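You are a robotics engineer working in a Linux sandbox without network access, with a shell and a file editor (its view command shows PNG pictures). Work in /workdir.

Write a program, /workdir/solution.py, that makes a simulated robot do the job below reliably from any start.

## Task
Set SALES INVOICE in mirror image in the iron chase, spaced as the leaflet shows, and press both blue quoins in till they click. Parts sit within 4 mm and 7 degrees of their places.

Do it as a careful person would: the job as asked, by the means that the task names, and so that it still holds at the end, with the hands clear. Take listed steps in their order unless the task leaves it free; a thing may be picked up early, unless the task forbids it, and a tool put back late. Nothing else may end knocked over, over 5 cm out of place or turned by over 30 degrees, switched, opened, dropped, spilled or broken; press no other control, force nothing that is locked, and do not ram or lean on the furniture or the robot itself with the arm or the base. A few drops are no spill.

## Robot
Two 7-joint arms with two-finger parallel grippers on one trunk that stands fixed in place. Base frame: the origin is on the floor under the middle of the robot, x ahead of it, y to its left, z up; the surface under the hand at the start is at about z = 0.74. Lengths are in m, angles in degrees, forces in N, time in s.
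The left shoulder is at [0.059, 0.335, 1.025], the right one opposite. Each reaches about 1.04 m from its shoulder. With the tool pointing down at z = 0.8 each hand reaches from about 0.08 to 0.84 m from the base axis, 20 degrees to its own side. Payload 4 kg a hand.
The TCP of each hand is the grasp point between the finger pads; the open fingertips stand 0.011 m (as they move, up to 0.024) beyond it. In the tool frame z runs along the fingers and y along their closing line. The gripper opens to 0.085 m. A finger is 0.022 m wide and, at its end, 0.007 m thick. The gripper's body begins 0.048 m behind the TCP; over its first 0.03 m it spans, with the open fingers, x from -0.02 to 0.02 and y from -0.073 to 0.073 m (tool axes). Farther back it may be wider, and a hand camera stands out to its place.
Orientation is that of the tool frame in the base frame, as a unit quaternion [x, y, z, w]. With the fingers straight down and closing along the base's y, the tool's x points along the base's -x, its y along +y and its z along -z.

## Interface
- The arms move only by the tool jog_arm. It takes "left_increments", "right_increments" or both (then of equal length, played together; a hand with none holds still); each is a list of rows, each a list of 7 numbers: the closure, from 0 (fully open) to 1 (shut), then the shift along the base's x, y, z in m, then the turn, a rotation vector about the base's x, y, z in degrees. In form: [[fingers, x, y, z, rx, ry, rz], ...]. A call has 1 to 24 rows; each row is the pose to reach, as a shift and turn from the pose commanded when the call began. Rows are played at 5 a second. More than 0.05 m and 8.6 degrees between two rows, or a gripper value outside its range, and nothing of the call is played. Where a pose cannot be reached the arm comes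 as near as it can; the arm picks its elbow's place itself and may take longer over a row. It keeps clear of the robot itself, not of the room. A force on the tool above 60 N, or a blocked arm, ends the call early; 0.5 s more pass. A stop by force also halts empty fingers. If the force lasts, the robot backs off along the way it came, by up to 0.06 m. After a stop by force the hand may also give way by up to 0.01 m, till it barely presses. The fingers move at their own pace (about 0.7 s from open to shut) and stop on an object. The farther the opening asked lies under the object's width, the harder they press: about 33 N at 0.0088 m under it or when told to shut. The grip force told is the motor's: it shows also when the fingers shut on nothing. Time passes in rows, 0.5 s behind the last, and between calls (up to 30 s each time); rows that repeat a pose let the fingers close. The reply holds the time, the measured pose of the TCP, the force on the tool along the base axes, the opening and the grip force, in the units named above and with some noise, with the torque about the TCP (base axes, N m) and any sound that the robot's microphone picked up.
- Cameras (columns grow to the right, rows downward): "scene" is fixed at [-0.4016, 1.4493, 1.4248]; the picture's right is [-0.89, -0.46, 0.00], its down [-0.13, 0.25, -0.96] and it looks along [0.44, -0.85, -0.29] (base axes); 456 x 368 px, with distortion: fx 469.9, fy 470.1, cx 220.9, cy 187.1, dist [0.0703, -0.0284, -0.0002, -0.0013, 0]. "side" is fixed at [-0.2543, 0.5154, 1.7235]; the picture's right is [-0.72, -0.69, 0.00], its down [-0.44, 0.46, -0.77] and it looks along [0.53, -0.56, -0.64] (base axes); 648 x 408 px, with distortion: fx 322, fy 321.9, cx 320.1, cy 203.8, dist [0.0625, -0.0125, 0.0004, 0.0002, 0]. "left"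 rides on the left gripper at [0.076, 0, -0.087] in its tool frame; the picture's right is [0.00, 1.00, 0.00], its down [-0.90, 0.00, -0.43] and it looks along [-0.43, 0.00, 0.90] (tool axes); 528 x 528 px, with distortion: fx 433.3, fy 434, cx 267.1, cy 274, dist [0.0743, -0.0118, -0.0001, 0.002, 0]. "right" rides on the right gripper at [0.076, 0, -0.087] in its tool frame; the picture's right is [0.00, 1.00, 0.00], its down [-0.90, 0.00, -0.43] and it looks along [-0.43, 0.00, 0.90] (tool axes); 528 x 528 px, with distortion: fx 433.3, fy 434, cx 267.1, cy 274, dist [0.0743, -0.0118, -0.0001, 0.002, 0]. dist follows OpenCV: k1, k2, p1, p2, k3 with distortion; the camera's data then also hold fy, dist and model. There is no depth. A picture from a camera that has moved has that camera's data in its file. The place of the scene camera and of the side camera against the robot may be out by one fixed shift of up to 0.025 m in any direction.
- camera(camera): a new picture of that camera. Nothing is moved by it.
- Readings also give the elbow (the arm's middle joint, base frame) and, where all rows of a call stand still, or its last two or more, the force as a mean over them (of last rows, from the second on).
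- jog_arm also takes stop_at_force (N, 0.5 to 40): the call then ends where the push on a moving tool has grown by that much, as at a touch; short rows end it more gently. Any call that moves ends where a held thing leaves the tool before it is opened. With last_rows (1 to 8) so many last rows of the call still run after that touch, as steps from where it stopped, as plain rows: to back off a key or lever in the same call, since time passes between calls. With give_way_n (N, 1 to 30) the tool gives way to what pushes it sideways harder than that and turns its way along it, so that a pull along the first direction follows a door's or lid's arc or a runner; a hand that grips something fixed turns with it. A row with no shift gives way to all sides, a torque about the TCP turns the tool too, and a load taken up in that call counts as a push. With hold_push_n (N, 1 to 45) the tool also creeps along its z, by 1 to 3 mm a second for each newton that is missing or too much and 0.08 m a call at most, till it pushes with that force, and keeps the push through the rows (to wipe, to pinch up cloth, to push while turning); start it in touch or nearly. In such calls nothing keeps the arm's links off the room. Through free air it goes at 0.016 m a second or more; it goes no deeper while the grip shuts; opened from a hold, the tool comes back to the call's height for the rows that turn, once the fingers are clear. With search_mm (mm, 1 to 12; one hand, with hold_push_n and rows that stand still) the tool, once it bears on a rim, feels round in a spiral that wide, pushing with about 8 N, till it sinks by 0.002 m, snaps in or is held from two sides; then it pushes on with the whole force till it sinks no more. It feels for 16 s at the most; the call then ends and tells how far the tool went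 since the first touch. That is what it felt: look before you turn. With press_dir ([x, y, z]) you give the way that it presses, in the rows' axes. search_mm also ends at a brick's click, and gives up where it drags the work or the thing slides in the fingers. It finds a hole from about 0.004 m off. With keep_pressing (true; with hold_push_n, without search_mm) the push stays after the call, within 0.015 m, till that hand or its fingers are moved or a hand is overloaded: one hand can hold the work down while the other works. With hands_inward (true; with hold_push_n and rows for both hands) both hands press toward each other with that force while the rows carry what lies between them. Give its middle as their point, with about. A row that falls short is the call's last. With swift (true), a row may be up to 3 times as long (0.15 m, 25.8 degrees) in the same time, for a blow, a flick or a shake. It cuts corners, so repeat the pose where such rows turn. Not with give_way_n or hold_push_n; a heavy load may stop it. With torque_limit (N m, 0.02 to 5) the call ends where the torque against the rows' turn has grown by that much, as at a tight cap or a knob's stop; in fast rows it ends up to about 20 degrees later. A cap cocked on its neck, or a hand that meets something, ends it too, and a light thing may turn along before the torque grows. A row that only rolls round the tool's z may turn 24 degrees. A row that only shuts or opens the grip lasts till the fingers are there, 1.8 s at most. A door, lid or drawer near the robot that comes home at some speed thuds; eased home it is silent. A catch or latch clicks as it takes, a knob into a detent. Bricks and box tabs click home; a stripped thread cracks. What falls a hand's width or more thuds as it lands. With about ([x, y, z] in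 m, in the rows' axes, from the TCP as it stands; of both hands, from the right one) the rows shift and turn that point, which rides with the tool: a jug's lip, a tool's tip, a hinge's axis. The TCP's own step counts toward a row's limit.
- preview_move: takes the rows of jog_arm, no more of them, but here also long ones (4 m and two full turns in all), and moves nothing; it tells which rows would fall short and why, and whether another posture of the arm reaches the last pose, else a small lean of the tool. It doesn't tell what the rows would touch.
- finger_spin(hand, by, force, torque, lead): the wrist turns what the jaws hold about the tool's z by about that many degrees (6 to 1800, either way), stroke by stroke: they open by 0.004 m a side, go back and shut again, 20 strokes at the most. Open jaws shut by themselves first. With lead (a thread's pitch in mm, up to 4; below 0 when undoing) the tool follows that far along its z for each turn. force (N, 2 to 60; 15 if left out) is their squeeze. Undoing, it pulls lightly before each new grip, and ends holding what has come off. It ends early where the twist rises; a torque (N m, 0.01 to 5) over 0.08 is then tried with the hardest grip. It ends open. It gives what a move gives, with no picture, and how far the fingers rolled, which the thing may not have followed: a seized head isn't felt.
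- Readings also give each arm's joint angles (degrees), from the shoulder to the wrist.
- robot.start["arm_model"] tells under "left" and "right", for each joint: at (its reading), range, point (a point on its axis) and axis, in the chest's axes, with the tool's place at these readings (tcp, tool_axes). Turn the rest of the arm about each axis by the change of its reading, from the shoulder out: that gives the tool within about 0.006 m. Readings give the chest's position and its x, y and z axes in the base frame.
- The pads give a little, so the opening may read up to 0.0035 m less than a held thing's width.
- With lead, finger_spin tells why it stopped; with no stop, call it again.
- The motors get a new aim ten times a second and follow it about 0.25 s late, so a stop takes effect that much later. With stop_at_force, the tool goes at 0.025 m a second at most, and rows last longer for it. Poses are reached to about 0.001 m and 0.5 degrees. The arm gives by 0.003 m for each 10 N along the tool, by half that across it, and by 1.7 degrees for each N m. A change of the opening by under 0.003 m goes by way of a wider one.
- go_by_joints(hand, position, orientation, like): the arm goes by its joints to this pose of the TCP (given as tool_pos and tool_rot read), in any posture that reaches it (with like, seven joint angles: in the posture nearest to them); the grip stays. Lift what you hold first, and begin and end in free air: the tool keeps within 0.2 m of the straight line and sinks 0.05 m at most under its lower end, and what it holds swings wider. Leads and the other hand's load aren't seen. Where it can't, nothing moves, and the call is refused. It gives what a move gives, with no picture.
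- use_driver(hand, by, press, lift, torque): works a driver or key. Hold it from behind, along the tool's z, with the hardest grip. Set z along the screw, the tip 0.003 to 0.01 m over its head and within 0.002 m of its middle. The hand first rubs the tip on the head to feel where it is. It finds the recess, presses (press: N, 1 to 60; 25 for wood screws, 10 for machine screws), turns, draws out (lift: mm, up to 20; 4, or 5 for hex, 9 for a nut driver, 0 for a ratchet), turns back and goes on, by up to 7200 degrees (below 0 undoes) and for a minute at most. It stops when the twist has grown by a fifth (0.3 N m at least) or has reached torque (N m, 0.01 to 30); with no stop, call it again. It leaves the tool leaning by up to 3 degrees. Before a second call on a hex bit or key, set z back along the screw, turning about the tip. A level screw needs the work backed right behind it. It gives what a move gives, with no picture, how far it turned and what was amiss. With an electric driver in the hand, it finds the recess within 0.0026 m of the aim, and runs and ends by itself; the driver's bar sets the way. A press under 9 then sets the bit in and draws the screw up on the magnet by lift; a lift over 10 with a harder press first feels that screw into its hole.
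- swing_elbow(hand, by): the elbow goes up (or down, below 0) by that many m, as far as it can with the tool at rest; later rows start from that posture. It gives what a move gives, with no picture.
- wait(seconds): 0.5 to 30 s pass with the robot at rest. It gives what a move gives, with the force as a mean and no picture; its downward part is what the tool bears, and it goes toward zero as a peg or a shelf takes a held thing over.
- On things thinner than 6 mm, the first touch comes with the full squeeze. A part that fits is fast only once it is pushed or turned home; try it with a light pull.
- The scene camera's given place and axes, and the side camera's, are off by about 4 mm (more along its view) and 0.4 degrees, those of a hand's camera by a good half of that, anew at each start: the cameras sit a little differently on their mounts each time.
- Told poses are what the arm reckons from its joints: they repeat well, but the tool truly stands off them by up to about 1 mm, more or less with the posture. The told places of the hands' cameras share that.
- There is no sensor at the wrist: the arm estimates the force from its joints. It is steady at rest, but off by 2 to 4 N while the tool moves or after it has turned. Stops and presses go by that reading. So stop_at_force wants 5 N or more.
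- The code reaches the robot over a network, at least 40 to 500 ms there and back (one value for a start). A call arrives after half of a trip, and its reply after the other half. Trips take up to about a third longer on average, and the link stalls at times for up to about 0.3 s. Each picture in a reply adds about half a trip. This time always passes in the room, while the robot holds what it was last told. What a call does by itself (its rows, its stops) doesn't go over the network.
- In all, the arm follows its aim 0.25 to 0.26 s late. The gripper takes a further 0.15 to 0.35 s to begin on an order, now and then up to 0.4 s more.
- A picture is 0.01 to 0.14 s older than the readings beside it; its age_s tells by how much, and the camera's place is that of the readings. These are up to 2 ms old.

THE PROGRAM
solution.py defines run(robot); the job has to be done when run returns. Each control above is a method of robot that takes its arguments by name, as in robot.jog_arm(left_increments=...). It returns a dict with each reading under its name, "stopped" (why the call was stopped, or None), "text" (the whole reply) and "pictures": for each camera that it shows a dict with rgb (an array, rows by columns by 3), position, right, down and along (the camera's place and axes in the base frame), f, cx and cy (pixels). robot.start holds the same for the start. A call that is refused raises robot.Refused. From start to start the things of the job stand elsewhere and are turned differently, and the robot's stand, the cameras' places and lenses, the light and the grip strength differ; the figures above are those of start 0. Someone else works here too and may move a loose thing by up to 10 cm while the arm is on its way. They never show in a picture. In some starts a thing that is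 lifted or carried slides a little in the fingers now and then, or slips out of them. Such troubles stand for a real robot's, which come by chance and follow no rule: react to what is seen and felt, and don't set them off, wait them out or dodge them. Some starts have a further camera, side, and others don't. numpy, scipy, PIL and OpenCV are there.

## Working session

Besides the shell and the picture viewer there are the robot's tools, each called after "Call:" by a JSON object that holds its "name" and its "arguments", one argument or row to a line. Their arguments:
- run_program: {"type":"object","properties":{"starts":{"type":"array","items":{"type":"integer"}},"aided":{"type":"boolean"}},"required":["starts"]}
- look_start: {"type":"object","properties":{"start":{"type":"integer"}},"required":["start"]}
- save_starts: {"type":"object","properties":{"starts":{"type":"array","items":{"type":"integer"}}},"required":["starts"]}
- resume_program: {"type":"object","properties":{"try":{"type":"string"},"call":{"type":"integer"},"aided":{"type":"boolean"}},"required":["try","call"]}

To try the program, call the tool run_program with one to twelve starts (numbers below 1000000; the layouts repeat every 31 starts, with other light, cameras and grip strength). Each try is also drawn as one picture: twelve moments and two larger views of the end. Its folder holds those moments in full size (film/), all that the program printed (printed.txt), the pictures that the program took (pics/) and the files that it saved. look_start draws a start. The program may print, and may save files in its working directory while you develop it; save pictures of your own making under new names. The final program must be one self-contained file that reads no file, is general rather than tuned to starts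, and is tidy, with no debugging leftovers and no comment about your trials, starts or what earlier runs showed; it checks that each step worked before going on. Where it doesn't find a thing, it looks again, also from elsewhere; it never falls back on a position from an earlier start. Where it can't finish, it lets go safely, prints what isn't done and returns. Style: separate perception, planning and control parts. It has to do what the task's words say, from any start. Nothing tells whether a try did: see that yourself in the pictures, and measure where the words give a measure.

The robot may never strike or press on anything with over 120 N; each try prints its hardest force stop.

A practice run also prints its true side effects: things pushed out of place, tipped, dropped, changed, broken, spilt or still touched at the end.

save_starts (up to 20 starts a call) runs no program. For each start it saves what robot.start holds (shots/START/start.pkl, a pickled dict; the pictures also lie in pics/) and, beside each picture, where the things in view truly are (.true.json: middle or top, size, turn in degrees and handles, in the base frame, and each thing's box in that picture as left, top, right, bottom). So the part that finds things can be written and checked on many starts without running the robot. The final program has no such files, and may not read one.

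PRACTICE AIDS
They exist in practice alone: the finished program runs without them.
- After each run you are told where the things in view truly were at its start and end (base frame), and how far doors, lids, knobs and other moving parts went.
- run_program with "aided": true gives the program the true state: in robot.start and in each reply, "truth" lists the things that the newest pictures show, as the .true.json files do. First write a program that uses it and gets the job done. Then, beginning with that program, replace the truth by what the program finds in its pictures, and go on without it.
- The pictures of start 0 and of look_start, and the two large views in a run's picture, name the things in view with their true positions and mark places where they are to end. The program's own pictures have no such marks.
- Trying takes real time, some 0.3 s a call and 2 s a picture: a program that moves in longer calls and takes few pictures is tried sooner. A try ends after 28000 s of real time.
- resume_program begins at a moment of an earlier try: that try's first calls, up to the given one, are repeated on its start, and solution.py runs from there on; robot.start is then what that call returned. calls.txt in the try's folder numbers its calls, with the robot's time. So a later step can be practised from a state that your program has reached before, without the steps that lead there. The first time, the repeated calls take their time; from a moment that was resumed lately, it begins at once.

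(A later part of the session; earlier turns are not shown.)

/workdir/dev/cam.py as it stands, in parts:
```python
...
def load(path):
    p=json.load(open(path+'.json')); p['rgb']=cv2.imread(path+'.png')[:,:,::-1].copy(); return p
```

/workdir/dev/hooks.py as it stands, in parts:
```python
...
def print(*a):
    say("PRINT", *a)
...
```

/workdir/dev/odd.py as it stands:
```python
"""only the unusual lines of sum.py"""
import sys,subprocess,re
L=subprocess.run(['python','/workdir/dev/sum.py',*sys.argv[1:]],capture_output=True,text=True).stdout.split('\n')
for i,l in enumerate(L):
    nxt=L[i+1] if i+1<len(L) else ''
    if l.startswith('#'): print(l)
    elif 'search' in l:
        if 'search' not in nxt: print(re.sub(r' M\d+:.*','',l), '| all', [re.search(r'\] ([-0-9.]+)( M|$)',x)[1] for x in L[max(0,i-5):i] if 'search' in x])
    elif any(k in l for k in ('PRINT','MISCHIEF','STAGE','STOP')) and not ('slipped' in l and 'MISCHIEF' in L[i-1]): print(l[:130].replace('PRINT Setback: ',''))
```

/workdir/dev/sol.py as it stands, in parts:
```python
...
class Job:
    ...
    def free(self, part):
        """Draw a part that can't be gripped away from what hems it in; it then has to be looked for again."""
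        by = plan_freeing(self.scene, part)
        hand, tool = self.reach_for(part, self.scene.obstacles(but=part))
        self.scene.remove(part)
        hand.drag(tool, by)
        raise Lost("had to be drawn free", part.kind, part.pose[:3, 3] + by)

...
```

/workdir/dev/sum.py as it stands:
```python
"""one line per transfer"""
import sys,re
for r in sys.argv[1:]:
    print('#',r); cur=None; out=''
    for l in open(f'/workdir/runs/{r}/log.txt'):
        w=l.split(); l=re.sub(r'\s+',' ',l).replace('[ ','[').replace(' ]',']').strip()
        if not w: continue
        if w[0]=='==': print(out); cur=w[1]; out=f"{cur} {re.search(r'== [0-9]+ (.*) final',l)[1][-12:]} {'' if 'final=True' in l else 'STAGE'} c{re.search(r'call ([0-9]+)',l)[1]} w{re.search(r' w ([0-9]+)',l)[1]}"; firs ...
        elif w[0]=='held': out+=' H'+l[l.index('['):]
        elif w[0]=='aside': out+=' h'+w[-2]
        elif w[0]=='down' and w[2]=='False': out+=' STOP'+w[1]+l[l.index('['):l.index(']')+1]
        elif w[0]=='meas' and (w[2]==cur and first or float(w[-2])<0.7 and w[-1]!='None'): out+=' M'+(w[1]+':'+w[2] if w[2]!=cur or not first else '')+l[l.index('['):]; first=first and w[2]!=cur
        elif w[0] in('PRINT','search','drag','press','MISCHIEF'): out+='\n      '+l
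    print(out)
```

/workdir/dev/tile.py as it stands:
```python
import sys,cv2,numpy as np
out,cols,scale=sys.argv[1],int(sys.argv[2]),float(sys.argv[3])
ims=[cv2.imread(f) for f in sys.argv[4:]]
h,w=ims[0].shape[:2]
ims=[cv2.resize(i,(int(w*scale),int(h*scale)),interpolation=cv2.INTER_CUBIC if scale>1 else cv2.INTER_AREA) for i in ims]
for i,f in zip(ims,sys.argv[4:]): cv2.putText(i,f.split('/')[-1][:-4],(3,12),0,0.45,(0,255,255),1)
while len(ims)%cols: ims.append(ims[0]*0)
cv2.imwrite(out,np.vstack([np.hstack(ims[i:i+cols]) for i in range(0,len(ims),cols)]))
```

```bash
cd /workdir && grep -n "" runs/015_start10/log.txt | sed -n 118,156p; ls runs/015_start10/ | head -60 | tr '\n' ' '; python dev/tile.py view/a.png 3 0.5 runs/015_start10/o223_set.jpg runs/015_start10/o239_set.jpg runs/015_start10/o254_search.jpg
```

```text
118:   chase 200 [ 0.1  0.1 -0.3 -0. ] 0.82 51.0
119:   aside [ 5. -3.  0.] height 12.2 2
120:   down 201 True [ 0.4  0.3 -0.3] [  6  64 -34  53  32  70 146]
121:   pressed [0.8 1.2 0.4] eased [-0.7 -1.   0.5]
122:   chase 208 [ 0.3  1.1 -0.5 -0.2] 0.89 97.0
123:   meas 208 0  stick [1.6 0.3] 0.0 0.72 1.0
124:   meas 208 2 tter S [ 1.2 -1.5] 1.6 0 None
125:   meas 208 6 tter S [ 0.4 -2.6] 0.5 0.84 0.84
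126:   meas 208 7 spacer [ 1.5 -0.7] 0.1 0.66 1.0
127:== 8 brass rule right final=True at [ 517.5 -165.3  751.6] yaw 9.9 head -80 lean [ 0. -0.  0.] w 12.7 cost 0.0 call 210 t 427.0
128:   down 211 True [-0.   0.1 -0.6] [ 10  45 -15  97  17  40  66]
129:   grip d 0.0
130:   held 215 [-0.7 -0.   1.4 -1.3] 0.9
131:   chase 215 [ 0.3  0.6  0.4 -0.3] 0.79 122.0
132:   aside [ 4. -6.  0.] height 12.0 2
133:   down 216 True [ 0.3 -0.8 -0. ] [ 18  60 -14  55  12  66  60]
134:   pressed [1.4 0.3 0.9] eased [-1.4 -0.6  0.3]
135:   chase 223 [-0.6  1.1  0.  -0.2] 0.93 262.0
136:   meas 223 0  stick [1.5 0.1] 0.0 0.68 1.0
137:   meas 223 2 tter S [ 0.3 -0.7] 0.4 0.88 0.88
138:   meas 223 6 tter S [ 0.1 -0.4] 0.1 0.8 0.8
139:   meas 223 7 spacer [ 1.2 -0.5] 1.3 0.9 1.0
140:   meas 223 8 s rule [ 1.2 -1.3] 0.5 0.73 1.0
141:== 9 letter E left final=True at [736.1 385.6 751.6] yaw -146.0 head 124 lean [ 0. -0.  0.] w 19.9 cost 0.0 call 226 t 452.5
142:   down 227 True [-0.5  0.9 -0.5] [-5 66  0 45 -1 69 61]
143:   grip d 0.1
144:   held 231 [ 1.2 -0.1 -1.   2.3] 0.69
145:   chase 231 [-0.3  1.5  0.7 -0.4] 0.92 32.0
146:   aside [ 4. -4.  0.] height 4.0 2
147:   down 232 True [0.9 0.5 0.2] [ 34  64  13  47 -13  72 -23]
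148:   pressed [0.1 0.5 0.1] eased [-0.6 -1.4  1.4]
149:   chase 239 [-0.1  0.9  0.2 -0.3] 0.89 105.0
150:   meas 239 0  stick [ 0.8 -0.2] 0.0 0.85 1.0
151:   meas 239 7 spacer [ 1.2 -0.5] 1.3 -0.08 None
152:   meas 239 8 s rule [-0.7 -3.7] 1.9 0.92 1.0
153:   meas 239 9 tter E [ 1.1 -1.7] 0.6 0.81 0.87
154:   chase 242 [-0.4  0.6 -0.1 -0.2] 0.93 212.0
155:   ! 244 jog_arm stopped in row 5 (right hand): the force on the tool changed by as much as was asked; the commanded pose now lies on the row's line, as far along as the tool got
156:   drag 245 [6.8 0.6 5.4] by [ 5.7  1.3 -0. ] [0.2, 0.1, 0.8] lean [-0. -0.  0.]
calls.txt film film.png log.pkl log.txt o031_held.jpg o039_set.jpg o050_search.jpg o052_search.jpg o054_search.jpg o057_search.jpg o069_search.jpg o071_search.jpg o082_held.jpg o090_set.jpg o097_held.jpg o105_set.jpg o113_held.jpg o121_set.jpg o129_held.jpg o137_set.jpg o144_held.jpg o152_set.jpg o160_held.jpg o168_set.jpg o185_search.jpg o187_search.jpg o189_search.jpg o192_search.jpg o200_held.jpg o208_set.jpg o215_held.jpg o223_set.jpg o231_held.jpg o239_set.jpg o254_search.jpg o256_search.jpg o258_search.jpg o261_search.jpg o264_search.jpg o271_search.jpg o273_search.jpg o276_search.jpg o279_search.jpg o289_search.jpg o291_search.jpg o294_search.jpg o296_search.jpg o305_search.jpg o307_search.jpg o310_search.jpg o312_search.jpg o322_search.jpg o324_search.jpg o327_search.jpg o329_search.jpg o336_search.jpg o338_search.jpg o340_search.jpg o343_search.jpg 
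```

View /workdir/view/a.png

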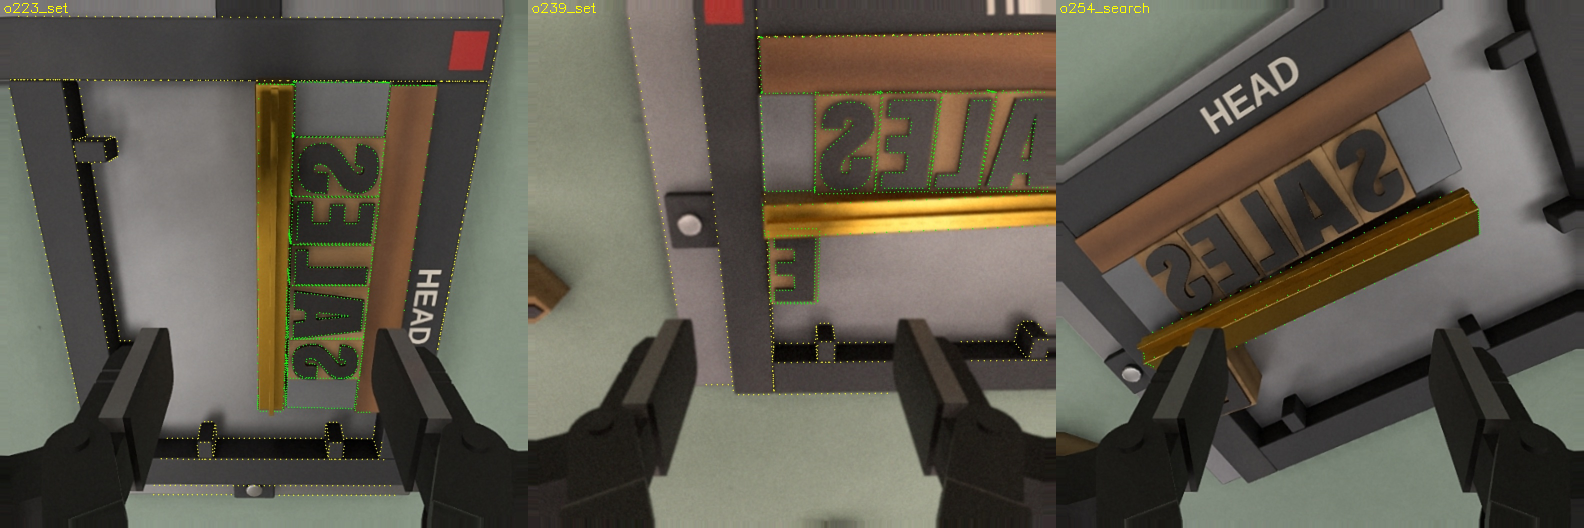

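```bash
cd /workdir/dev && cat calls.py; python calls.py 015_start10 229 239; python - <<'E'
import pickle
L=pickle.load(open('/workdir/runs/015_start10/log.pkl','rb'))
for n in range(231,240):
    name,kw,r=L['calls'][n-1]
    print(n,name,r['time_s'],r['left_tool_pos'],r['left_ft_force'],r['left_torque'],r['left_opening'],r['left_grip_force'],r['stopped'])
    if name=='jog_arm': print('     ',[ [round(x,4) for x in row] for row in kw['left_increments'][-1:]],len(kw['left_increments']))
E
python ../dev/tile.py ../view/a.png 2 0.75 ../runs/015_start10/o231_held.jpg ../runs/015_start10/o239_set.jpg
```

```text
from lib import *
r=Run(sys.argv[1])
for i,(n,kw,rep) in list(enumerate(r.L['calls'],1))[int(sys.argv[2])-1:int(sys.argv[3])]:
    h=kw.get('hand') or kw.get('camera') or list(kw)[0].split('_')[0]
    if n=='camera': print(i,'cam',h); continue
    T=frame(rep[h+'_tool_pos'],Rotation.from_quat(rep[h+'_tool_rot']).as_matrix())
    print(i,n[:3],h[0],len(kw.get(h+'_increments',[])),(T[:3,3]/MM).round().astype(int),round(heading(T)),lean(T)[:2].round().astype(int),np.round(rep[h+'_joint angles']).astype(int),round(rep[h+'_opening']/MM),(rep['stopped'] or '')[:50])
229 jog l 3 [735 384 827] 124 [0 0] [-5 62  0 43  0 75 61] 20 
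230 jog l 11 [635   1 827] 180 [0 0] [ 35  60  14  49 -13  72 -24] 20 
231 cam left
232 jog l 7 [632  -1 793] 180 [0 2] [ 34  64  13  47 -13  72 -23] 20 
233 jog l 2 [633   1 792] 180 [0 2] [ 34  64  13  47 -13  72 -23] 20 
234 jog l 4 [635   2 792] 180 [0 2] [ 34  64  13  47 -13  72 -23] 20 
235 jog l 2 [634   1 793] 179 [0 2] [ 34  64  13  46 -13  73 -22] 20 
236 jog l 3 [635   2 792] 179 [0 3] [ 33  64  13  46 -13  73 -22] 23 
237 jog l 1 [635   1 808] 179 [0 3] [ 33  63  13  45 -13  75 -22] 23 
238 jog l 4 [635   2 843] 179 [0 3] [ 33  61  13  43 -13  79 -23] 59 
239 cam leftTraceback (most recent call last):
  File "<stdin>", line 5, in <module>
KeyError: 'time_s'
```

View /workdir/view/a.png

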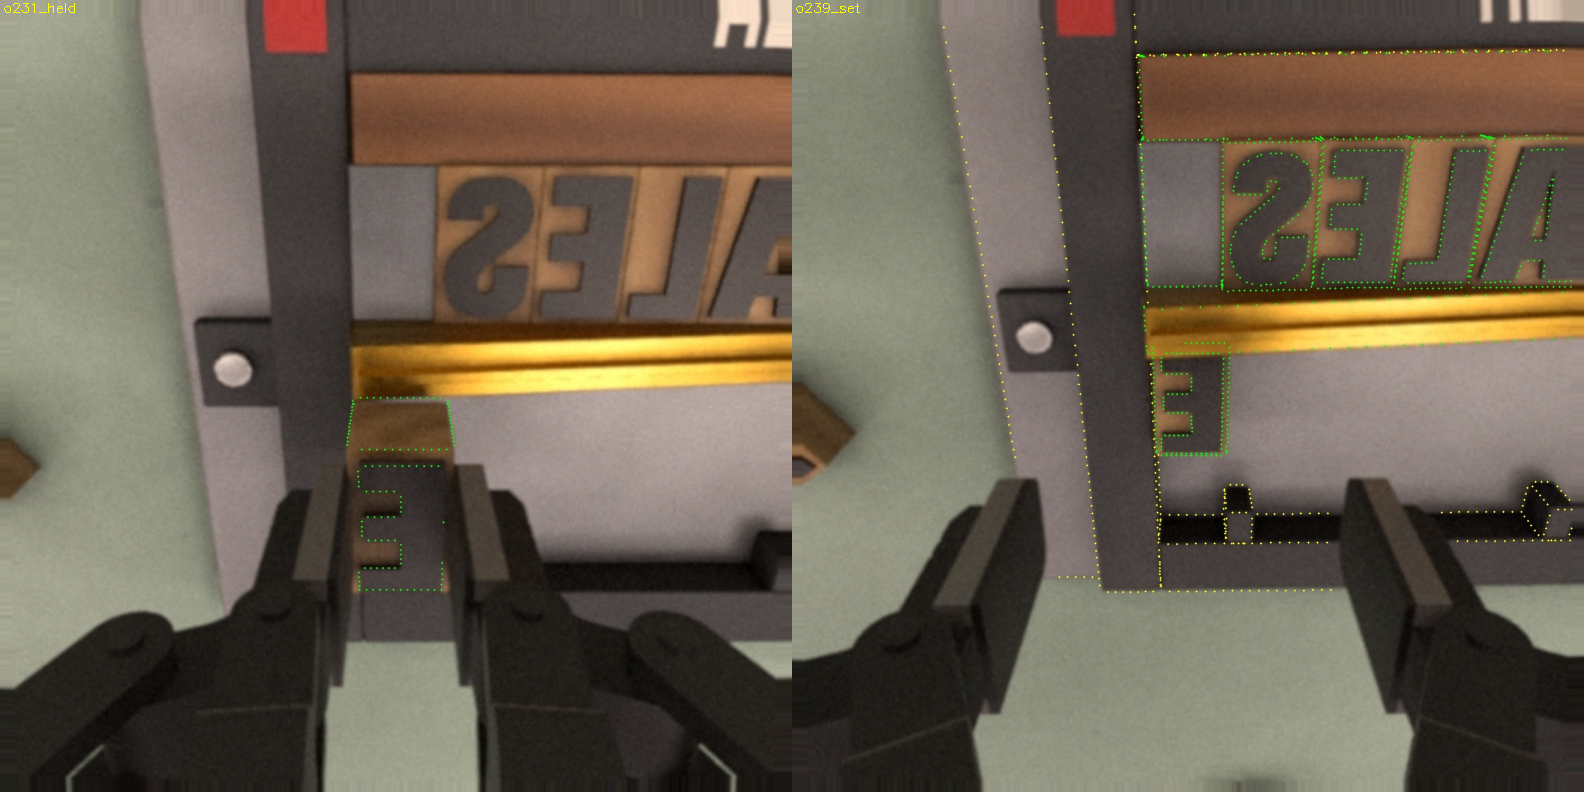

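```bash
cd /workdir && for s in 0 8 16 17 18 19; do echo "slot $s"; python dev/sum.py $(ls runs | grep -E "^01[0-5]") | grep -E "^$s " | grep -v STAGE | sed -E 's/.*(H\[[^]]*\]) [0-9.]+ (h[0-9.]+).* M(\[[^]]*\] [0-9.]+ [0-9.-]+).*/\1 \2 \3/' | cut -c1-70 | paste - - ; done; grep -c drag runs/01[0-5]*/log.txt | grep -v ":0"
```

```text
slot 0
H[-0.6 0. 0.2 0.2] h4.8 [0.9 -3.1] 1.5 1.0	H[-0.3 -0.1 1.5 -0.6] h3.5 [1.9 -1.9] 0.2 1.0
H[5.5 -0.1 1.2 3.] h7.5 [0.8 -1.] 0.2 0.92	H[0.7 0.1 0.3 -0.6] h4.8 [1.3 -1.4] 0.0 0.96
0  stick right  c26 w16	H[-0.3 -0. -1.6 0.9] h6.5 [1.2 -1.3] 0.4 0.92
H[-0.6 -0.1 0.1 1.4] h6.8 [1.2 -0.7] 0.0 0.92	H[0.7 -0. -0.8 -0.1] h7.2 [1.6 -0.8] 0.3 0.85
slot 8
H[0.3 0.1 -0.8 0.1] h14.0 [1.2 -0.3] 0.1 0.61	8 s rule right  c164 w12
H[0.7 -0. -0.1 1.] h13.2 [0.8 -1.8] 0.1 0.87	H[-0. -0.1 -1.4 0.3] h14.5 [1.3 -0.9] 0.5 0.76
H[0.2 -0.2 1.8 -1.8] h11.8 [1.2 -2.1] 0.5 0.66	H[0.7 -0. 0.4 1.] h13.0 [0.8 -1.4] 1.1 0.86
H[-0.3 -0. 0. -0.4] h13.5 [1.1 -1.7] 0.7 0.9	H[0.6 -0.1 -0.6 -1.1] h14.0 [0.7 -0.7] 0.6 0.85
slot 16
H[-0.3 -0. -1.9 0.2] h15.8 [1.2 -0.2] 0.2 0.53	H[2. -0. -1.7 0.2] h15.0 [1.4 -2.1] 0.5 0.7
H[-0.1 -0.1 -0.6 -0.2] h13.8 [1.5 -0.4] 0.1 0.68	H[-0.1 0.1 -0.9 -0.6] h14.2 [1.6 -1.5] 0.2 0.62
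H[0.5 -0.1 -0.7 -0.1] h14.0 [0.7 -1.2] 0.0 0.85	H[0.2 -0.2 -1.2 0.1] h15.5 [0.9 -1.] 0.2 0.9
H[0.2 -0.1 -0.5 1.3] h14.0 [2.2 -1.7] 0.0 0.67	
slot 17
H[-0.1 -0. -0.5 0.9] h14.0 [-0.9 -1.7] 0.6 0.38	H[1.2 -0.1 -2.2 0.6] h15.5 [1.5 -1.3] 0.3 0.86
H[-0. -0. -0. -0.2] h14.5 [0.9 -1.2] 0.3 0.58	H[-0.3 -0.1 -1.4 0.3] h14.8 [1.9 -1.2] 0.4 1.0
H[1.4 0. -1.1 0.3] h14.5 [2.1 -1.] 1.0 0.92	H[-0.1 -0. -0.6 0.5] h13.8 [1.4 -1.4] 0.1 0.85
H[1.2 -0.1 -1.5 0.1] h14.8 [1.8 -2.1] 0.1 0.89	H[-0.7 0.1 -1.3 0.2] h14.5 [1.4 -1.7] 0.3 0.73
slot 18
H[-0.2 0. 0. -1.] h7.5 [0.8 -0.4] 0.1 0.9	H[0. 0.1 -0.6 -0.7] h8.0 [-0.1 -0.] 0.0 0.98
H[-0.8 -0. 0.7 -1.2] h6.8 [0. -0.] 0.7 0.98	H[-0.8 0. 1.5 -2.8] h6.2 [-0.3 -0.2] 0.1 0.97
18  quoin right  c305 w18	H[-0.7 -0. 1. -1.8] h6.5 [0.4 -0.2] 0.0 0.98
H[-0.5 0.2 -0. 1.] h7.2 [-0.2 -0.3] 0.1 0.96	
slot 19
H[-0.1 0.1 -0.5 -0.3] h7.8 [0.4 -0.5] 0.1 0.96	H[-1.1 0.1 0.7 -4.8] h7.5 [-0.2 0.4] 0.0 0.96
19  quoin right  c376 w18 H[-4.3 0. 2.7 -9.1] 0.87 h5.8 STOP383[0. -1.	H[-0.4 0. 0.3 -0.8] h7.2 [0.2 -0.5] 0.0 0.96
H[-0.3 -0.1 -1.4 -2.4] h9.2 [0.3 0.1] 0.8 0.96	H[0.9 0.1 -0.5 -1.1] h8.0 [0.4 -0.2] 0.4 0.96
H[1.9 -0. -2.2 1.1] h9.8 [-0.3 0.6] 0.1 0.94	
runs/010_start0/log.txt:11
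runs/010_start1/log.txt:1
runs/010_start12/log.txt:2
runs/010_start2/log.txt:2
runs/011_start5/log.txt:7
runs/011_start9/log.txt:4
runs/013_start3/log.txt:5
runs/013_start6/log.txt:2
runs/013_start7/log.txt:3
runs/013_start8/log.txt:5
runs/015_start10/log.txt:3
runs/015_start11/log.txt:1
runs/015_start13/log.txt:5
runs/015_start14/log.txt:5
runs/015_start16/log.txt:1
runs/015_start17/log.txt:5
runs/015_start18/log.txt:1Traceback (most recent call last):
  File "/workdir/dev/sum.py", line 5, in <module>
    for l in open(f'/workdir/runs/{r}/log.txt'):
             ~~~~^^^^^^^^^^^^^^^^^^^^^^^^^^^^^^
FileNotFoundError: [Errno 2] No such file or directory: '/workdir/runs/012_start3/log.txt'
Traceback (most recent call last):
  File "/workdir/dev/sum.py", line 5, in <module>
    for l in open(f'/workdir/runs/{r}/log.txt'):
             ~~~~^^^^^^^^^^^^^^^^^^^^^^^^^^^^^^
FileNotFoundError: [Errno 2] No such file or directory: '/workdir/runs/012_start3/log.txt'
Traceback (most recent call last):
  File "/workdir/dev/sum.py", line 5, in <module>
    for l in open(f'/workdir/runs/{r}/log.txt'):
             ~~~~^^^^^^^^^^^^^^^^^^^^^^^^^^^^^^
FileNotFoundError: [Errno 2] No such file or directory: '/workdir/runs/012_start3/log.txt'
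Traceback (most recent call last):
  File "/workdir/dev/sum.py", line 5, in <module>
    for l in open(f'/workdir/runs/{r}/log.txt'):
             ~~~~^^^^^^^^^^^^^^^^^^^^^^^^^^^^^^
FileNotFoundError: [Errno 2] No such file or directory: '/workdir/runs/012_start3/log.txt'
Traceback (most recent call last):
  File "/workdir/dev/sum.py", line 5, in <module>
    for l in open(f'/workdir/runs/{r}/log.txt'):
             ~~~~^^^^^^^^^^^^^^^^^^^^^^^^^^^^^^
FileNotFoundError: [Errno 2] No such file or directory: '/workdir/runs/012_start3/log.txt'
Traceback (most recent call last):
  File "/workdir/dev/sum.py", line 5, in <module>
    for l in open(f'/workdir/runs/{r}/log.txt'):
             ~~~~^^^^^^^^^^^^^^^^^^^^^^^^^^^^^^
FileNotFoundError: [Errno 2] No such file or directory: '/workdir/runs/012_start3/log.txt'
```

```bash
cd /workdir && cat > dev/stats.py <<'E'
"""stats.py PREFIX...: releases and nudges"""
import sys,glob,re,collections
import numpy as np
rel=collections.defaultdict(list); nud=[]
num=lambda s:[float(x) for x in re.findall(r'-?\d+\.?\d*',s)]
for f in sorted(f for p in sys.argv[1:] for f in glob.glob(f'/workdir/runs/{p}*/log.txt')):
    last={}; slot=None; pend=None; drag=None
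    for l in open(f):
        w=l.split()
        if l.startswith('=='): slot=int(w[1]); drag=None
        elif w[0]=='aside': pend=(float(w[-2]),int(w[-1]))
        elif w[0]=='drag': drag=(w[1],num(l.split('by')[1])[:2],dict(last))
        elif w[0]=='PRINT': 
            if drag and 'drawn free' not in l: nud.append(f'{f[14:25]} {l.strip()}')
            drag=None
        elif w[0]=='meas':
            i=int(w[2]); v=num(l[l.index('['):])[:4]
            if pend and i==slot: rel[slot].append((*pend,*v)); pend=None
            if v[3]>0.62:
                if drag: nud.append(f'{f[14:25]} c{drag[0]} slot {i} {drag[2].get(i)} -> {v}'); drag=None
                last[i]=v
for s in sorted(rel):
    a=np.array(rel[s]); ok=a[:,5]>0.62; b=a[ok]
    print(s,'n',len(a),'unsure',(~ok).sum(),'h %.1f..%.1f'%(a[:,0].min(),a[:,0].max()),'presses',np.bincount(a[:,1].astype(int),minlength=3),'x %.1f %.1f %.1f'%(b[:,2].min(),b[:,2].mean(),b[:,2].max()),'y %.1f %.1f %.1f'%(b[:,3].min(),b[:,3].mean(),b[:,3].max()),'a %.1f'%b[:,4].max())
print('\n'.join(nud))
E
python dev/stats.py 011 013 015
```

```text
0 n 14 unsure 0 h 2.8..9.2 presses [ 0  0 14] x 0.0 0.9 1.6 y -2.0 -1.0 -0.3 a 0.7
1 n 14 unsure 0 h 3.8..7.5 presses [ 0  0 14] x 0.0 0.9 1.9 y -1.6 -0.9 -0.2 a 2.3
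2 n 14 unsure 0 h 3.2..8.0 presses [ 0  0 14] x 0.6 1.5 2.5 y -1.4 -1.0 -0.4 a 1.6
3 n 14 unsure 0 h 10.8..13.0 presses [ 0  0 14] x 0.2 1.4 2.6 y -4.6 -1.7 -0.2 a 1.9
4 n 14 unsure 0 h 8.2..13.2 presses [ 0  0 14] x 0.5 1.6 2.5 y -1.9 -1.0 -0.4 a 2.0
5 n 14 unsure 0 h 8.8..12.8 presses [ 0  0 14] x 0.6 1.9 5.4 y -3.1 -1.5 -0.8 a 1.5
6 n 14 unsure 0 h 8.2..13.8 presses [ 0  0 14] x 0.9 2.2 4.3 y -3.9 -1.8 -0.6 a 3.7
7 n 14 unsure 0 h 10.8..15.2 presses [ 0  0 14] x 0.6 1.6 2.3 y -3.4 -1.4 -0.4 a 1.6
8 n 14 unsure 0 h 12.0..15.0 presses [ 0 13  1] x -0.0 1.0 2.2 y -3.2 -1.5 -0.5 a 1.2
9 n 14 unsure 0 h 1.2..7.2 presses [ 0  0 14] x 0.0 1.3 2.3 y -1.9 -1.3 -0.7 a 1.2
10 n 13 unsure 0 h 8.8..14.0 presses [ 0  0 13] x 0.5 1.4 3.1 y -3.8 -1.8 0.5 a 1.5
11 n 13 unsure 0 h 9.8..13.8 presses [ 0  0 13] x -0.2 1.2 3.6 y -2.7 -1.2 0.2 a 2.2
12 n 13 unsure 0 h 10.5..14.5 presses [ 0  0 13] x 0.4 1.3 3.8 y -3.7 -1.5 -0.9 a 3.2
13 n 13 unsure 0 h 11.0..14.0 presses [ 0  0 13] x 0.6 1.3 2.9 y -3.9 -1.8 -0.3 a 2.5
14 n 12 unsure 0 h 11.0..12.5 presses [ 0  0 12] x 0.9 1.6 3.8 y -3.6 -1.5 -0.7 a 5.3
15 n 13 unsure 0 h 7.2..16.2 presses [ 0  0 13] x 0.9 1.8 5.0 y -3.9 -1.7 -0.3 a 3.4
16 n 13 unsure 0 h 12.8..15.8 presses [ 0 11  2] x 0.2 1.3 2.2 y -5.7 -2.5 -0.2 a 2.1
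17 n 13 unsure 0 h 12.5..17.8 presses [ 0 12  1] x 0.9 2.0 5.9 y -2.6 -1.5 -0.7 a 2.6
18 n 11 unsure 0 h 5.8..9.5 presses [11  0  0] x -1.2 0.0 1.5 y -0.5 -0.0 0.5 a 0.4
19 n 12 unsure 0 h 5.8..9.8 presses [12  0  0] x -0.6 0.1 0.5 y -0.6 0.3 0.6 a 0.7
011_start5/ c123 slot 5 [3.5, -0.8, 0.0, 0.82] -> [1.6, -1.0, 0.2, 0.88]
011_start5/ c224 slot 11 [3.6, -1.5, 0.5, 0.9] -> [2.2, -0.4, 0.0, 0.77]
011_start5/ c264 slot 13 [1.0, -3.9, 0.8, 0.9] -> [0.1, -1.7, 0.1, 0.92]
011_start5/ c288 slot 14 [3.8, -1.9, 5.3, 0.84] -> [1.9, -2.7, 4.4, 0.89]
011_start5/ c297 slot 14 [1.9, -2.7, 4.4, 0.89] -> [1.2, -1.9, 3.4, 0.91]
011_start5/ c325 slot 15 [1.7, -3.9, 0.1, 0.8] -> [0.4, -1.5, 0.2, 0.98]
011_start5/ c377 slot 17 [2.6, -1.9, 0.1, 0.79] -> [0.6, -0.4, 0.1, 0.77]
011_start9/ c133 slot 5 [5.4, -1.5, 0.9, 0.91] -> [2.1, -1.9, 0.1, 0.88]
011_start9/ c170 slot 6 [1.6, -3.9, 0.4, 0.83] -> [0.8, -1.3, 0.2, 0.81]
011_start9/ c244 slot 10 [1.3, -3.3, 1.0, 0.83] -> [0.8, -1.4, 0.4, 0.77]
011_start9/ c285 slot 12 [1.7, -3.7, 0.5, 0.87] -> [0.2, -1.5, 0.0, 0.84]
013_start3/ c93 slot 3 [2.1, -4.6, 0.7, 0.8] -> [0.6, -1.8, 0.4, 0.76]
013_start3/ c245 slot 6 [2.4, -2.2, 1.3, 0.85] -> [0.5, -1.6, 0.1, 0.81]
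013_start3/ c295 slot 8 [0.7, -3.2, 1.2, 0.87] -> [-1.1, -2.5, 1.1, 0.83]
013_start3/ c410 slot 14 [1.3, -3.6, 0.3, 0.84] -> [0.4, -1.3, 0.3, 0.82]
013_start3/ c531 slot 17 [3.0, -1.5, 0.2, 0.81] -> [0.6, -0.0, 0.3, 0.65]
013_start6/ c280 slot 7 [1.7, -3.4, 0.2, 0.78] -> [0.3, -0.5, 0.2, 0.89]
013_start6/ c493 slot 15 [5.0, -0.3, 0.4, 0.82] -> [2.4, -1.8, 2.8, 0.78]
013_start7/ c150 slot 6 [2.8, -3.3, 0.6, 0.84] -> [0.6, -1.2, 0.2, 0.83]
013_start7/ c407 slot 15 [1.2, -3.0, 3.4, 0.86] -> [1.0, -1.0, 2.8, 0.74]
013_start7/ c431 slot 16 [2.0, -4.5, 0.1, 0.91] -> [0.3, -1.0, 0.2, 0.72]
013_start8/ c122 slot 5 [2.5, -2.4, 0.1, 0.88] -> [0.9, -1.7, 0.2, 0.89]
013_start8/ c237 slot 10 [1.2, -3.8, 0.5, 0.78] -> [0.4, -0.5, 0.1, 0.79]
013_start8/ c331 slot 13 [2.9, -3.6, 2.5, 0.93] -> [1.1, -1.2, 2.5, 0.92]
013_start8/ c423 slot 0 [3.4, -0.4, 0.4, 0.77] -> [0.3, 0.2, 0.2, 0.71]
013_start8/ c433 slot 17 [5.9, -0.7, 2.6, 0.92] -> [1.4, -0.8, 0.6, 0.84]
015_start10 PRINT Setback: the brass rule doesn't stand in its place
015_start11 c371 slot 17 [4.0, -2.6, 1.3, 0.92] -> [0.7, -0.2, 0.3, 0.66]
015_start13 c93 slot 3 [2.6, -2.2, 0.1, 0.84] -> [2.1, -0.6, 0.1, 0.89]
015_start13 c464 slot 12 [3.8, -1.5, 3.2, 0.82] -> [1.8, -1.3, 2.5, 0.92]
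015_start13 c609 slot 16 [2.2, -5.6, 0.7, 0.83] -> [0.2, -3.6, 0.1, 0.89]
015_start13 c618 slot 16 [0.2, -3.6, 0.1, 0.89] -> [0.4, -1.1, 0.2, 0.84]
015_start14 c130 slot 3 [1.3, -3.5, 0.1, 0.84] -> [0.1, -0.6, 0.0, 0.93]
015_start14 c274 slot 10 [2.6, -2.0, 0.3, 0.85] -> [1.5, -0.3, 0.6, 0.82]
015_start14 c360 slot 11 [0.5, -6.2, 0.3, 0.84] -> [-0.1, -4.3, 1.0, 0.77]
015_start14 c369 slot 11 [-0.1, -4.3, 1.0, 0.77] -> [-0.1, -3.1, 0.1, 0.78]
015_start14 c399 slot 14 None -> [0.9, -0.5, 0.2, 0.9]
015_start16 c189 slot 8 [2.2, -3.0, 0.3, 0.9] -> [2.1, -1.8, 0.5, 0.73]
015_start17 c150 slot 6 [4.3, -1.0, 2.4, 0.87] -> [2.3, -1.1, 2.2, 0.89]
015_start17 c317 slot 16 [0.6, -5.7, 2.1, 0.9] -> [0.2, -4.8, 0.5, 0.86]
015_start17 c326 slot 16 [0.2, -4.8, 0.5, 0.86] -> [0.2, -4.8, 0.4, 0.9]
015_start17 c335 slot 16 [0.2, -4.8, 0.4, 0.9] -> [0.2, -3.8, 0.3, 0.89]
015_start17 c359 slot 17 [3.3, -1.6, 2.1, 0.9] -> [2.2, -0.6, 1.3, 0.7]
015_start18 c126 slot 5 [1.0, -3.1, 0.8, 0.88] -> [0.3, -0.4, 0.7, 0.86]
```

```bash
cd /workdir && python dev/odd.py 015_start18 015_start16 015_start13 015_start14 | cut -c1-150; grep -n -B4 "get through\|no way" runs/015_start18/log.txt runs/015_start16/log.txt runs/015_start10/log.txt | cut -c6-260
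```

```text
# 015_start18
      MISCHIEF 137 letter S 0 [649. 61. 828.]
      search 149 letter S 4 [643.4 58.1 763.7] [-0.0, 0.0, 1.0] 1.25 | all ['0.95', '1.19', '1.2']
6 tter S right STAGE c150 w22 H[-1.3 -0.1 3.7 -0.8] 0.87 M161:0[0.7 -0.2] 0.1 0.61 1.0
      MISCHIEF 249 letter I 50 [592. 202. 828.]
      search 260 letter I 4 [556.8 153.8 755.8] [0.87, -0.36, -0.34] 1.05 | all ['1.42', '1.16', '1.01']
11 tter I right STAGE c262 w23
      the letter I was not between the fingers
      search 276 letter I 4 [557.3 151.4 756.2] [-0.92, 0.25, -0.28] 1.02 | all ['1.61', '1.24', '1.15']
11 etter I left STAGE c279 w23 H[-0.5 -1. 0.3 -2.8] 0.72 STOP285[0. 0. 3.4]
11 etter I left STAGE c289 w34 H[-0. -0.1 1.3 1.3] 0.99
      MISCHIEF 336 letter V 50 [596. 29. 827.]
      search 347 letter V 4 [600.9 47.1 769.] [0.0, 1.0, 0.0] 1.12 | all ['0.88', '0.98', '1.04']
13 etter V left STAGE c348 w25 H[0.2 -0.1 0.1 0.] 0.94 M359:8[2.1 -0.2] 0.3 0.65 1.0
14 etter N left STAGE c378 w28
      MISCHIEF 383 letter N 0 [647. 207. 829.]
      search 394 letter N 4 [639. 261.7 757.1] [-0.0, -1.0, 0.01] 1.44 | all ['1.27', '1.41', '1.43']
14 etter N left STAGE c395 w28 H[0.8 -0.1 -0.3 -0.3] 0.76
      PRINT The arm keeps its posture: it found no way there; nothing moved
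      the hand didn't get through
      PRINT The arm keeps its posture: it found no way there; nothing moved
      the hand didn't get through
      PRINT The arm keeps its posture: it found no way there; nothing moved
      the hand didn't get through
      PRINT The arm keeps its posture: it found no way there; nothing moved
      the hand didn't get through
      PRINT The arm keeps its posture: it found no way there; nothing moved
      the hand didn't get through
      PRINT The arm keeps its posture: it found no way there; nothing moved
      the hand didn't get through
      PRINT The arm keeps its posture: it found no way there; nothing moved
      the hand didn't get through
      PRINT The arm keeps its posture: it found no way there; nothing moved
      the hand didn't get through
      PRINT The arm keeps its posture: it found no way there; nothing moved
      the hand didn't get through
      PRINT The arm keeps its posture: it found no way there; nothing moved
      the hand didn't get through
      PRINT The arm keeps its posture: it found no way there; nothing moved
      the hand didn't get through
      PRINT The arm keeps its posture: it found no way there; nothing moved
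      the hand didn't get through
      MISCHIEF 435 letter N 0 [256. 152. 975.]
      the hand didn't get through
      the letter N slipped out of the fingers
      search 459 letter N 4 [355.3 160.3 751.8] [0.01, -0.0, 1.0] 1.78 | all ['1.64', '1.71', '1.77']
      the long spacing stick slipped out of the fingers
      search 507 long spacing stick 4 [493.3 -151.4 749.3] [0.0, 0.0, 1.0] 1.88 | all ['1.87', '1.81', '1.8']
      the short quoin slipped out of the fingers
      search 566 short quoin 4 [643.4 -258.2 751.3] [0.0, 0.0, 1.0] 1.17 | all ['1.45', '1.36', '1.21']
      search 607 long spacing stick 3 [606.8 38.8 762.8] [-0.07, -0.01, 1.0] 1.42 | all ['1.21', '1.17']
# 015_start16
      the lead spacer slipped out of the fingers
      search 153 lead spacer 4 [787.1 -81.2 749.3] [0.0, -0.0, 1.0] 1.01 | all ['1.29', '1.02', '1.02']
      MISCHIEF 201 letter E 50 [567. 70. 828.]
      search 214 letter E 4 [604.9 67.4 776.9] [-1.0, 0.0, 0.0] 1.53 | all ['1.61', '1.53', '1.47']
9 etter E left STAGE c216 w34 H[-1.7 -0.3 1.6 -0.] 0.89
      MISCHIEF 310 letter N 50 [595. 1. 826.]
      search 321 letter N 4 [593.7 13.1 770.9] [-0.04, 0.5, 0.87] 0.89 | all ['0.93', '0.94', '0.9']
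14 etter N left STAGE c322 w34 H[-0.3 -0.1 4.4 -3.9] 0.94
      MISCHIEF 375 long spacing stick 50 [607. -49. 827.]
      search 386 long spacing stick 4 [606.9 -42. 761.6] [-0.03, -0.0, 1.0] 1.36 | all ['1.27', '1.36', '1.31']
16  stick right STAGE c388 w16
      MISCHIEF 394 long spacing stick 50 [460. -60. 826.]
      search 405 long spacing stick 4 [446.2 11.4 748.6] [1.0, -0.0, 0.0] 1.87 | all ['1.75', '1.84', '1.77']
16  stick right STAGE c410 w18 H[0.4 0.1 -0.7 -0.2] 0.99
16  stick right STAGE c421 w16
      the hand didn't get through H[0.4 0.4 0. -0.4] 0.89
      the red side stick was not between the fingers
      search 463 red side stick 4 [736. -608.1 749.4] [0.0, -0.0, 1.0] 1.91 | all ['1.89', '1.93', '1.98']
      MISCHIEF 470 red side stick 0 [688. -288. 827.]
      search 481 red side stick 4 [687.2 -289.9 749.3] [0.0, 0.0, 1.0] 1.89 | all ['1.74', '1.88', '1.83']
# 015_start13
      MISCHIEF 120 letter L 0 [724. 261. 830.]
      search 131 letter L 4 [768.3 240.8 749.8] [-1.0, 0.0, 0.05] 1.64 | all ['1.71', '1.67', '1.65']
4 etter L left STAGE c132 w23 H[-1.3 1. 0.9 -1.8] 0.89
4 etter L left STAGE c142 w34 H[-0.2 -0.2 0.8 -1.2] 0.79
      MISCHIEF 173 letter A 0 [634. 205. 828.]
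      search 184 letter A 4 [616.7 181.5 757.2] [0.0, -0.38, 0.92] 1.34 | all ['1.42', '1.35', '1.29']
5 etter A left STAGE c185 w26 H[1.3 -0.1 0.3 -0.3] 0.89
      MISCHIEF 201 letter A 0 [651. 6. 827.]
      search 216 letter A 4 [648.7 6.2 763.8] [-0.01, 0.0, 1.0] 1.32 | all ['0.64', '1.42', '1.42', '1.33']
5 tter A right STAGE c217 w26 H[0.6 0.1 -0.7 0.1] 0.93
6 etter S left STAGE c246 w22 H[-0.5 -0.1 -0.7 -0.] 0.9
      MISCHIEF 294 brass rule 0 [708. 35. 826.]
      search 306 brass rule 4 [699.7 37.4 758.3] [-1.0, 0.0, 0.0] 1.65 | all ['1.94', '1.75', '1.8']
      the brass rule had to be drawn free
      search 322 brass rule 4 [681. 25.6 758.3] [1.0, 0.0, 0.0] 1.93 | all ['2.03', '1.85', '1.85']
8 ss rule left STAGE c323 w23 H[4.9 -1.3 -3.3 0.3] 0.51
8 s rule right STAGE c336 w23 H[-7.1 1.9 -1.3 8.5] 0.71 STOP342[0.1 -0.5 4.1]
8 s rule right STAGE c346 w12
      the brass rule was not between the fingers
      search 359 brass rule 4 [495.6 -29.7 747.] [1.0, -0.01, 0.0] 2.09 | all ['2.3', '2.24', '2.14']
8 s rule right STAGE c360 w23 H[-0.5 -1.3 -1.5 2.5] 0.54
8 s rule right STAGE c370 w12 H[0.6 -0.1 1.8 -1.9] 0.87 STOP376[0.5 0.2 1.3]
      MISCHIEF 491 letter N 50 [616. 328. 828.]
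      search 502 letter N 4 [650.6 388.9 751.6] [0.0, 0.0, -1.0] 1.37 | all ['1.42', '1.36', '1.39']
14 tter N right STAGE c504 w34 H[1.3 0.3 -0.5 -0.6] 1.0
14 tter N right STAGE c514 w34 H[1.1 0.3 -0. -0.8] 0.67
      the letter I is no longer where it was
      search 551 letter I 4 [682.3 425.4 746.6] [-1.0, 0.0, 0.0] 1.75 | all ['1.81', '1.7', '1.75']
15 etter I left STAGE c553 w23 H[1.2 -1. 0.8 1.9] 0.95
15 etter I left STAGE c563 w34 H[-1.6 -0.2 3.2 -0.8] 0.81
# 015_start14
      the long spacing stick slipped out of the fingers
      search 41 long spacing stick 4 [563.2 92.4 775.5] [-1.0, 0.0, 0.01] 1.81 | all ['1.76', '1.75', '1.72']
0  stick right STAGE c43 w18 H[1.6 0.2 -0.3 0.1] 1.0 STOP49[0.5 -0.4 0.3]
0 g stick left STAGE c54 w16 H[-2.7 -0.7 1.9 0.7] 0.81
      the letter L was not between the fingers
      search 150 letter L 4 [316.6 332.2 751.8] [-0.01, 0.0, 1.0] 1.62 | all ['1.5', '1.56', '1.62']
7 spacer right STAGE c199 w18 H[-0.6 0.1 3.9 7.2] 0.89
      MISCHIEF 331 letter N 0 [635. 21. 827.]
      search 343 letter N 4 [632.2 22. 787.1] [-0.01, -0.0, 1.0] 0.94 | all ['0.9', '0.94', '0.92']
14 tter N right STAGE c344 w28 H[-0.1 0. 0.5 -3.1] 0.9
      MISCHIEF 380 letter N 0 [632. -6. 826.]
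      search 392 letter N 4 [624. -10. 763.8] [0.0, -0.01, 1.0] 1.2 | all ['1.08', '1.26', '1.28']
      MISCHIEF 456 long quoin 0 [587. 38. 828.]
      search 468 long quoin 4 [586.6 38.9 764.5] [-0.07, -0.02, 1.0] 1.13 | all ['1.32', '1.24', '1.22']
015_start18/log.txt-316-   down 401 True [0.2 0.7 0.8] [ 92  58  41 122 133  13 155]
015_start18/log.txt-317-== 14 letter N left final=True at [460.    0.4 751.6] yaw 90.1 head -180 lean [ 0. -0.  0.] w 28.3 cost 0.0 call 406 t 842.8
015_start18/log.txt-318-   down 407 True [-0.4 -0.3  0.3] [ 62  51  38  92 142 -51 171]
015_start18/log.txt-319-   grip d 0.1
015_start18/log.txt:320:PRINT The arm keeps its posture: it found no way there; nothing moved
015_start18/log.txt:321:PRINT Setback: the hand didn't get through
015_start18/log.txt:322:PRINT The arm keeps its posture: it found no way there; nothing moved
015_start18/log.txt:323:PRINT Setback: the hand didn't get through
015_start18/log.txt:324:PRINT The arm keeps its posture: it found no way there; nothing moved
015_start18/log.txt:325:PRINT Setback: the hand didn't get through
015_start18/log.txt:326:PRINT The arm keeps its posture: it found no way there; nothing moved
015_start18/log.txt:327:PRINT Setback: the hand didn't get through
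015_start18/log.txt:328:PRINT The arm keeps its posture: it found no way there; nothing moved
015_start18/log.txt:329:PRINT Setback: the hand didn't get through
015_start18/log.txt:330:PRINT The arm keeps its posture: it found no way there; nothing moved
015_start18/log.txt:331:PRINT Setback: the hand didn't get through
015_start18/log.txt:332:PRINT The arm keeps its posture: it found no way there; nothing moved
015_start18/log.txt:333:PRINT Setback: the hand didn't get through
015_start18/log.txt:334:PRINT The arm keeps its posture: it found no way there; nothing moved
015_start18/log.txt:335:PRINT Setback: the hand didn't get through
015_start18/log.txt:336:PRINT The arm keeps its posture: it found no way there; nothing moved
015_start18/log.txt:337:PRINT Setback: the hand didn't get through
015_start18/log.txt:338:PRINT The arm keeps its posture: it found no way there; nothing moved
015_start18/log.txt:339:PRINT Setback: the hand didn't get through
015_start18/log.txt:340:PRINT The arm keeps its posture: it found no way there; nothing moved
015_start18/log.txt:341:PRINT Setback: the hand didn't get through
015_start18/log.txt:342:PRINT The arm keeps its posture: it found no way there; nothing moved
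015_start18/log.txt:343:PRINT Setback: the hand didn't get through
015_start18/log.txt-344-   ! 435 jog_arm heard: thud
015_start18/log.txt-345-MISCHIEF 435 letter N 0 [256. 152. 975.]
015_start18/log.txt-346-PRINT Setback: the letter N slipped out of the fingers
015_start18/log.txt:347:PRINT Setback: the hand didn't get through

015_start16/log.txt-318-   down 416 True [ 0.2 -0.7  0.2] [  79   41   21  122   96   27 -156]
015_start16/log.txt-319-== 16 long spacing stick right final=False at [460.    0.  814.5] yaw -179.9 head -90 lean [55.  0. -0.] w 16.7 cost 1.7 call 421 t 929.4
015_start16/log.txt-320-   down 422 True [-0.  -0.3  0. ] [147 -71 118 116   7  11  84]
015_start16/log.txt-321-   grip d 0.6
015_start16/log.txt:322:PRINT Setback: the hand didn't get through

015_start10/log.txt-27-MISCHIEF 65 lead spacer 50 [ 448. -134.  818.]
015_start10/log.txt-28-PRINT Setback: the lead spacer slipped out of the fingers
015_start10/log.txt-29-   search 69 lead spacer 1 [ 413.6 -159.6  759.9] [0.48, 0.83, 0.29] 1.15
015_start10/log.txt-30-   search 71 lead spacer 2 [ 413.  -158.4  749.3] [0.0, 0.0, 1.0] 0.98
015_start10/log.txt:31:PRINT Setback: the hand didn't get through
```

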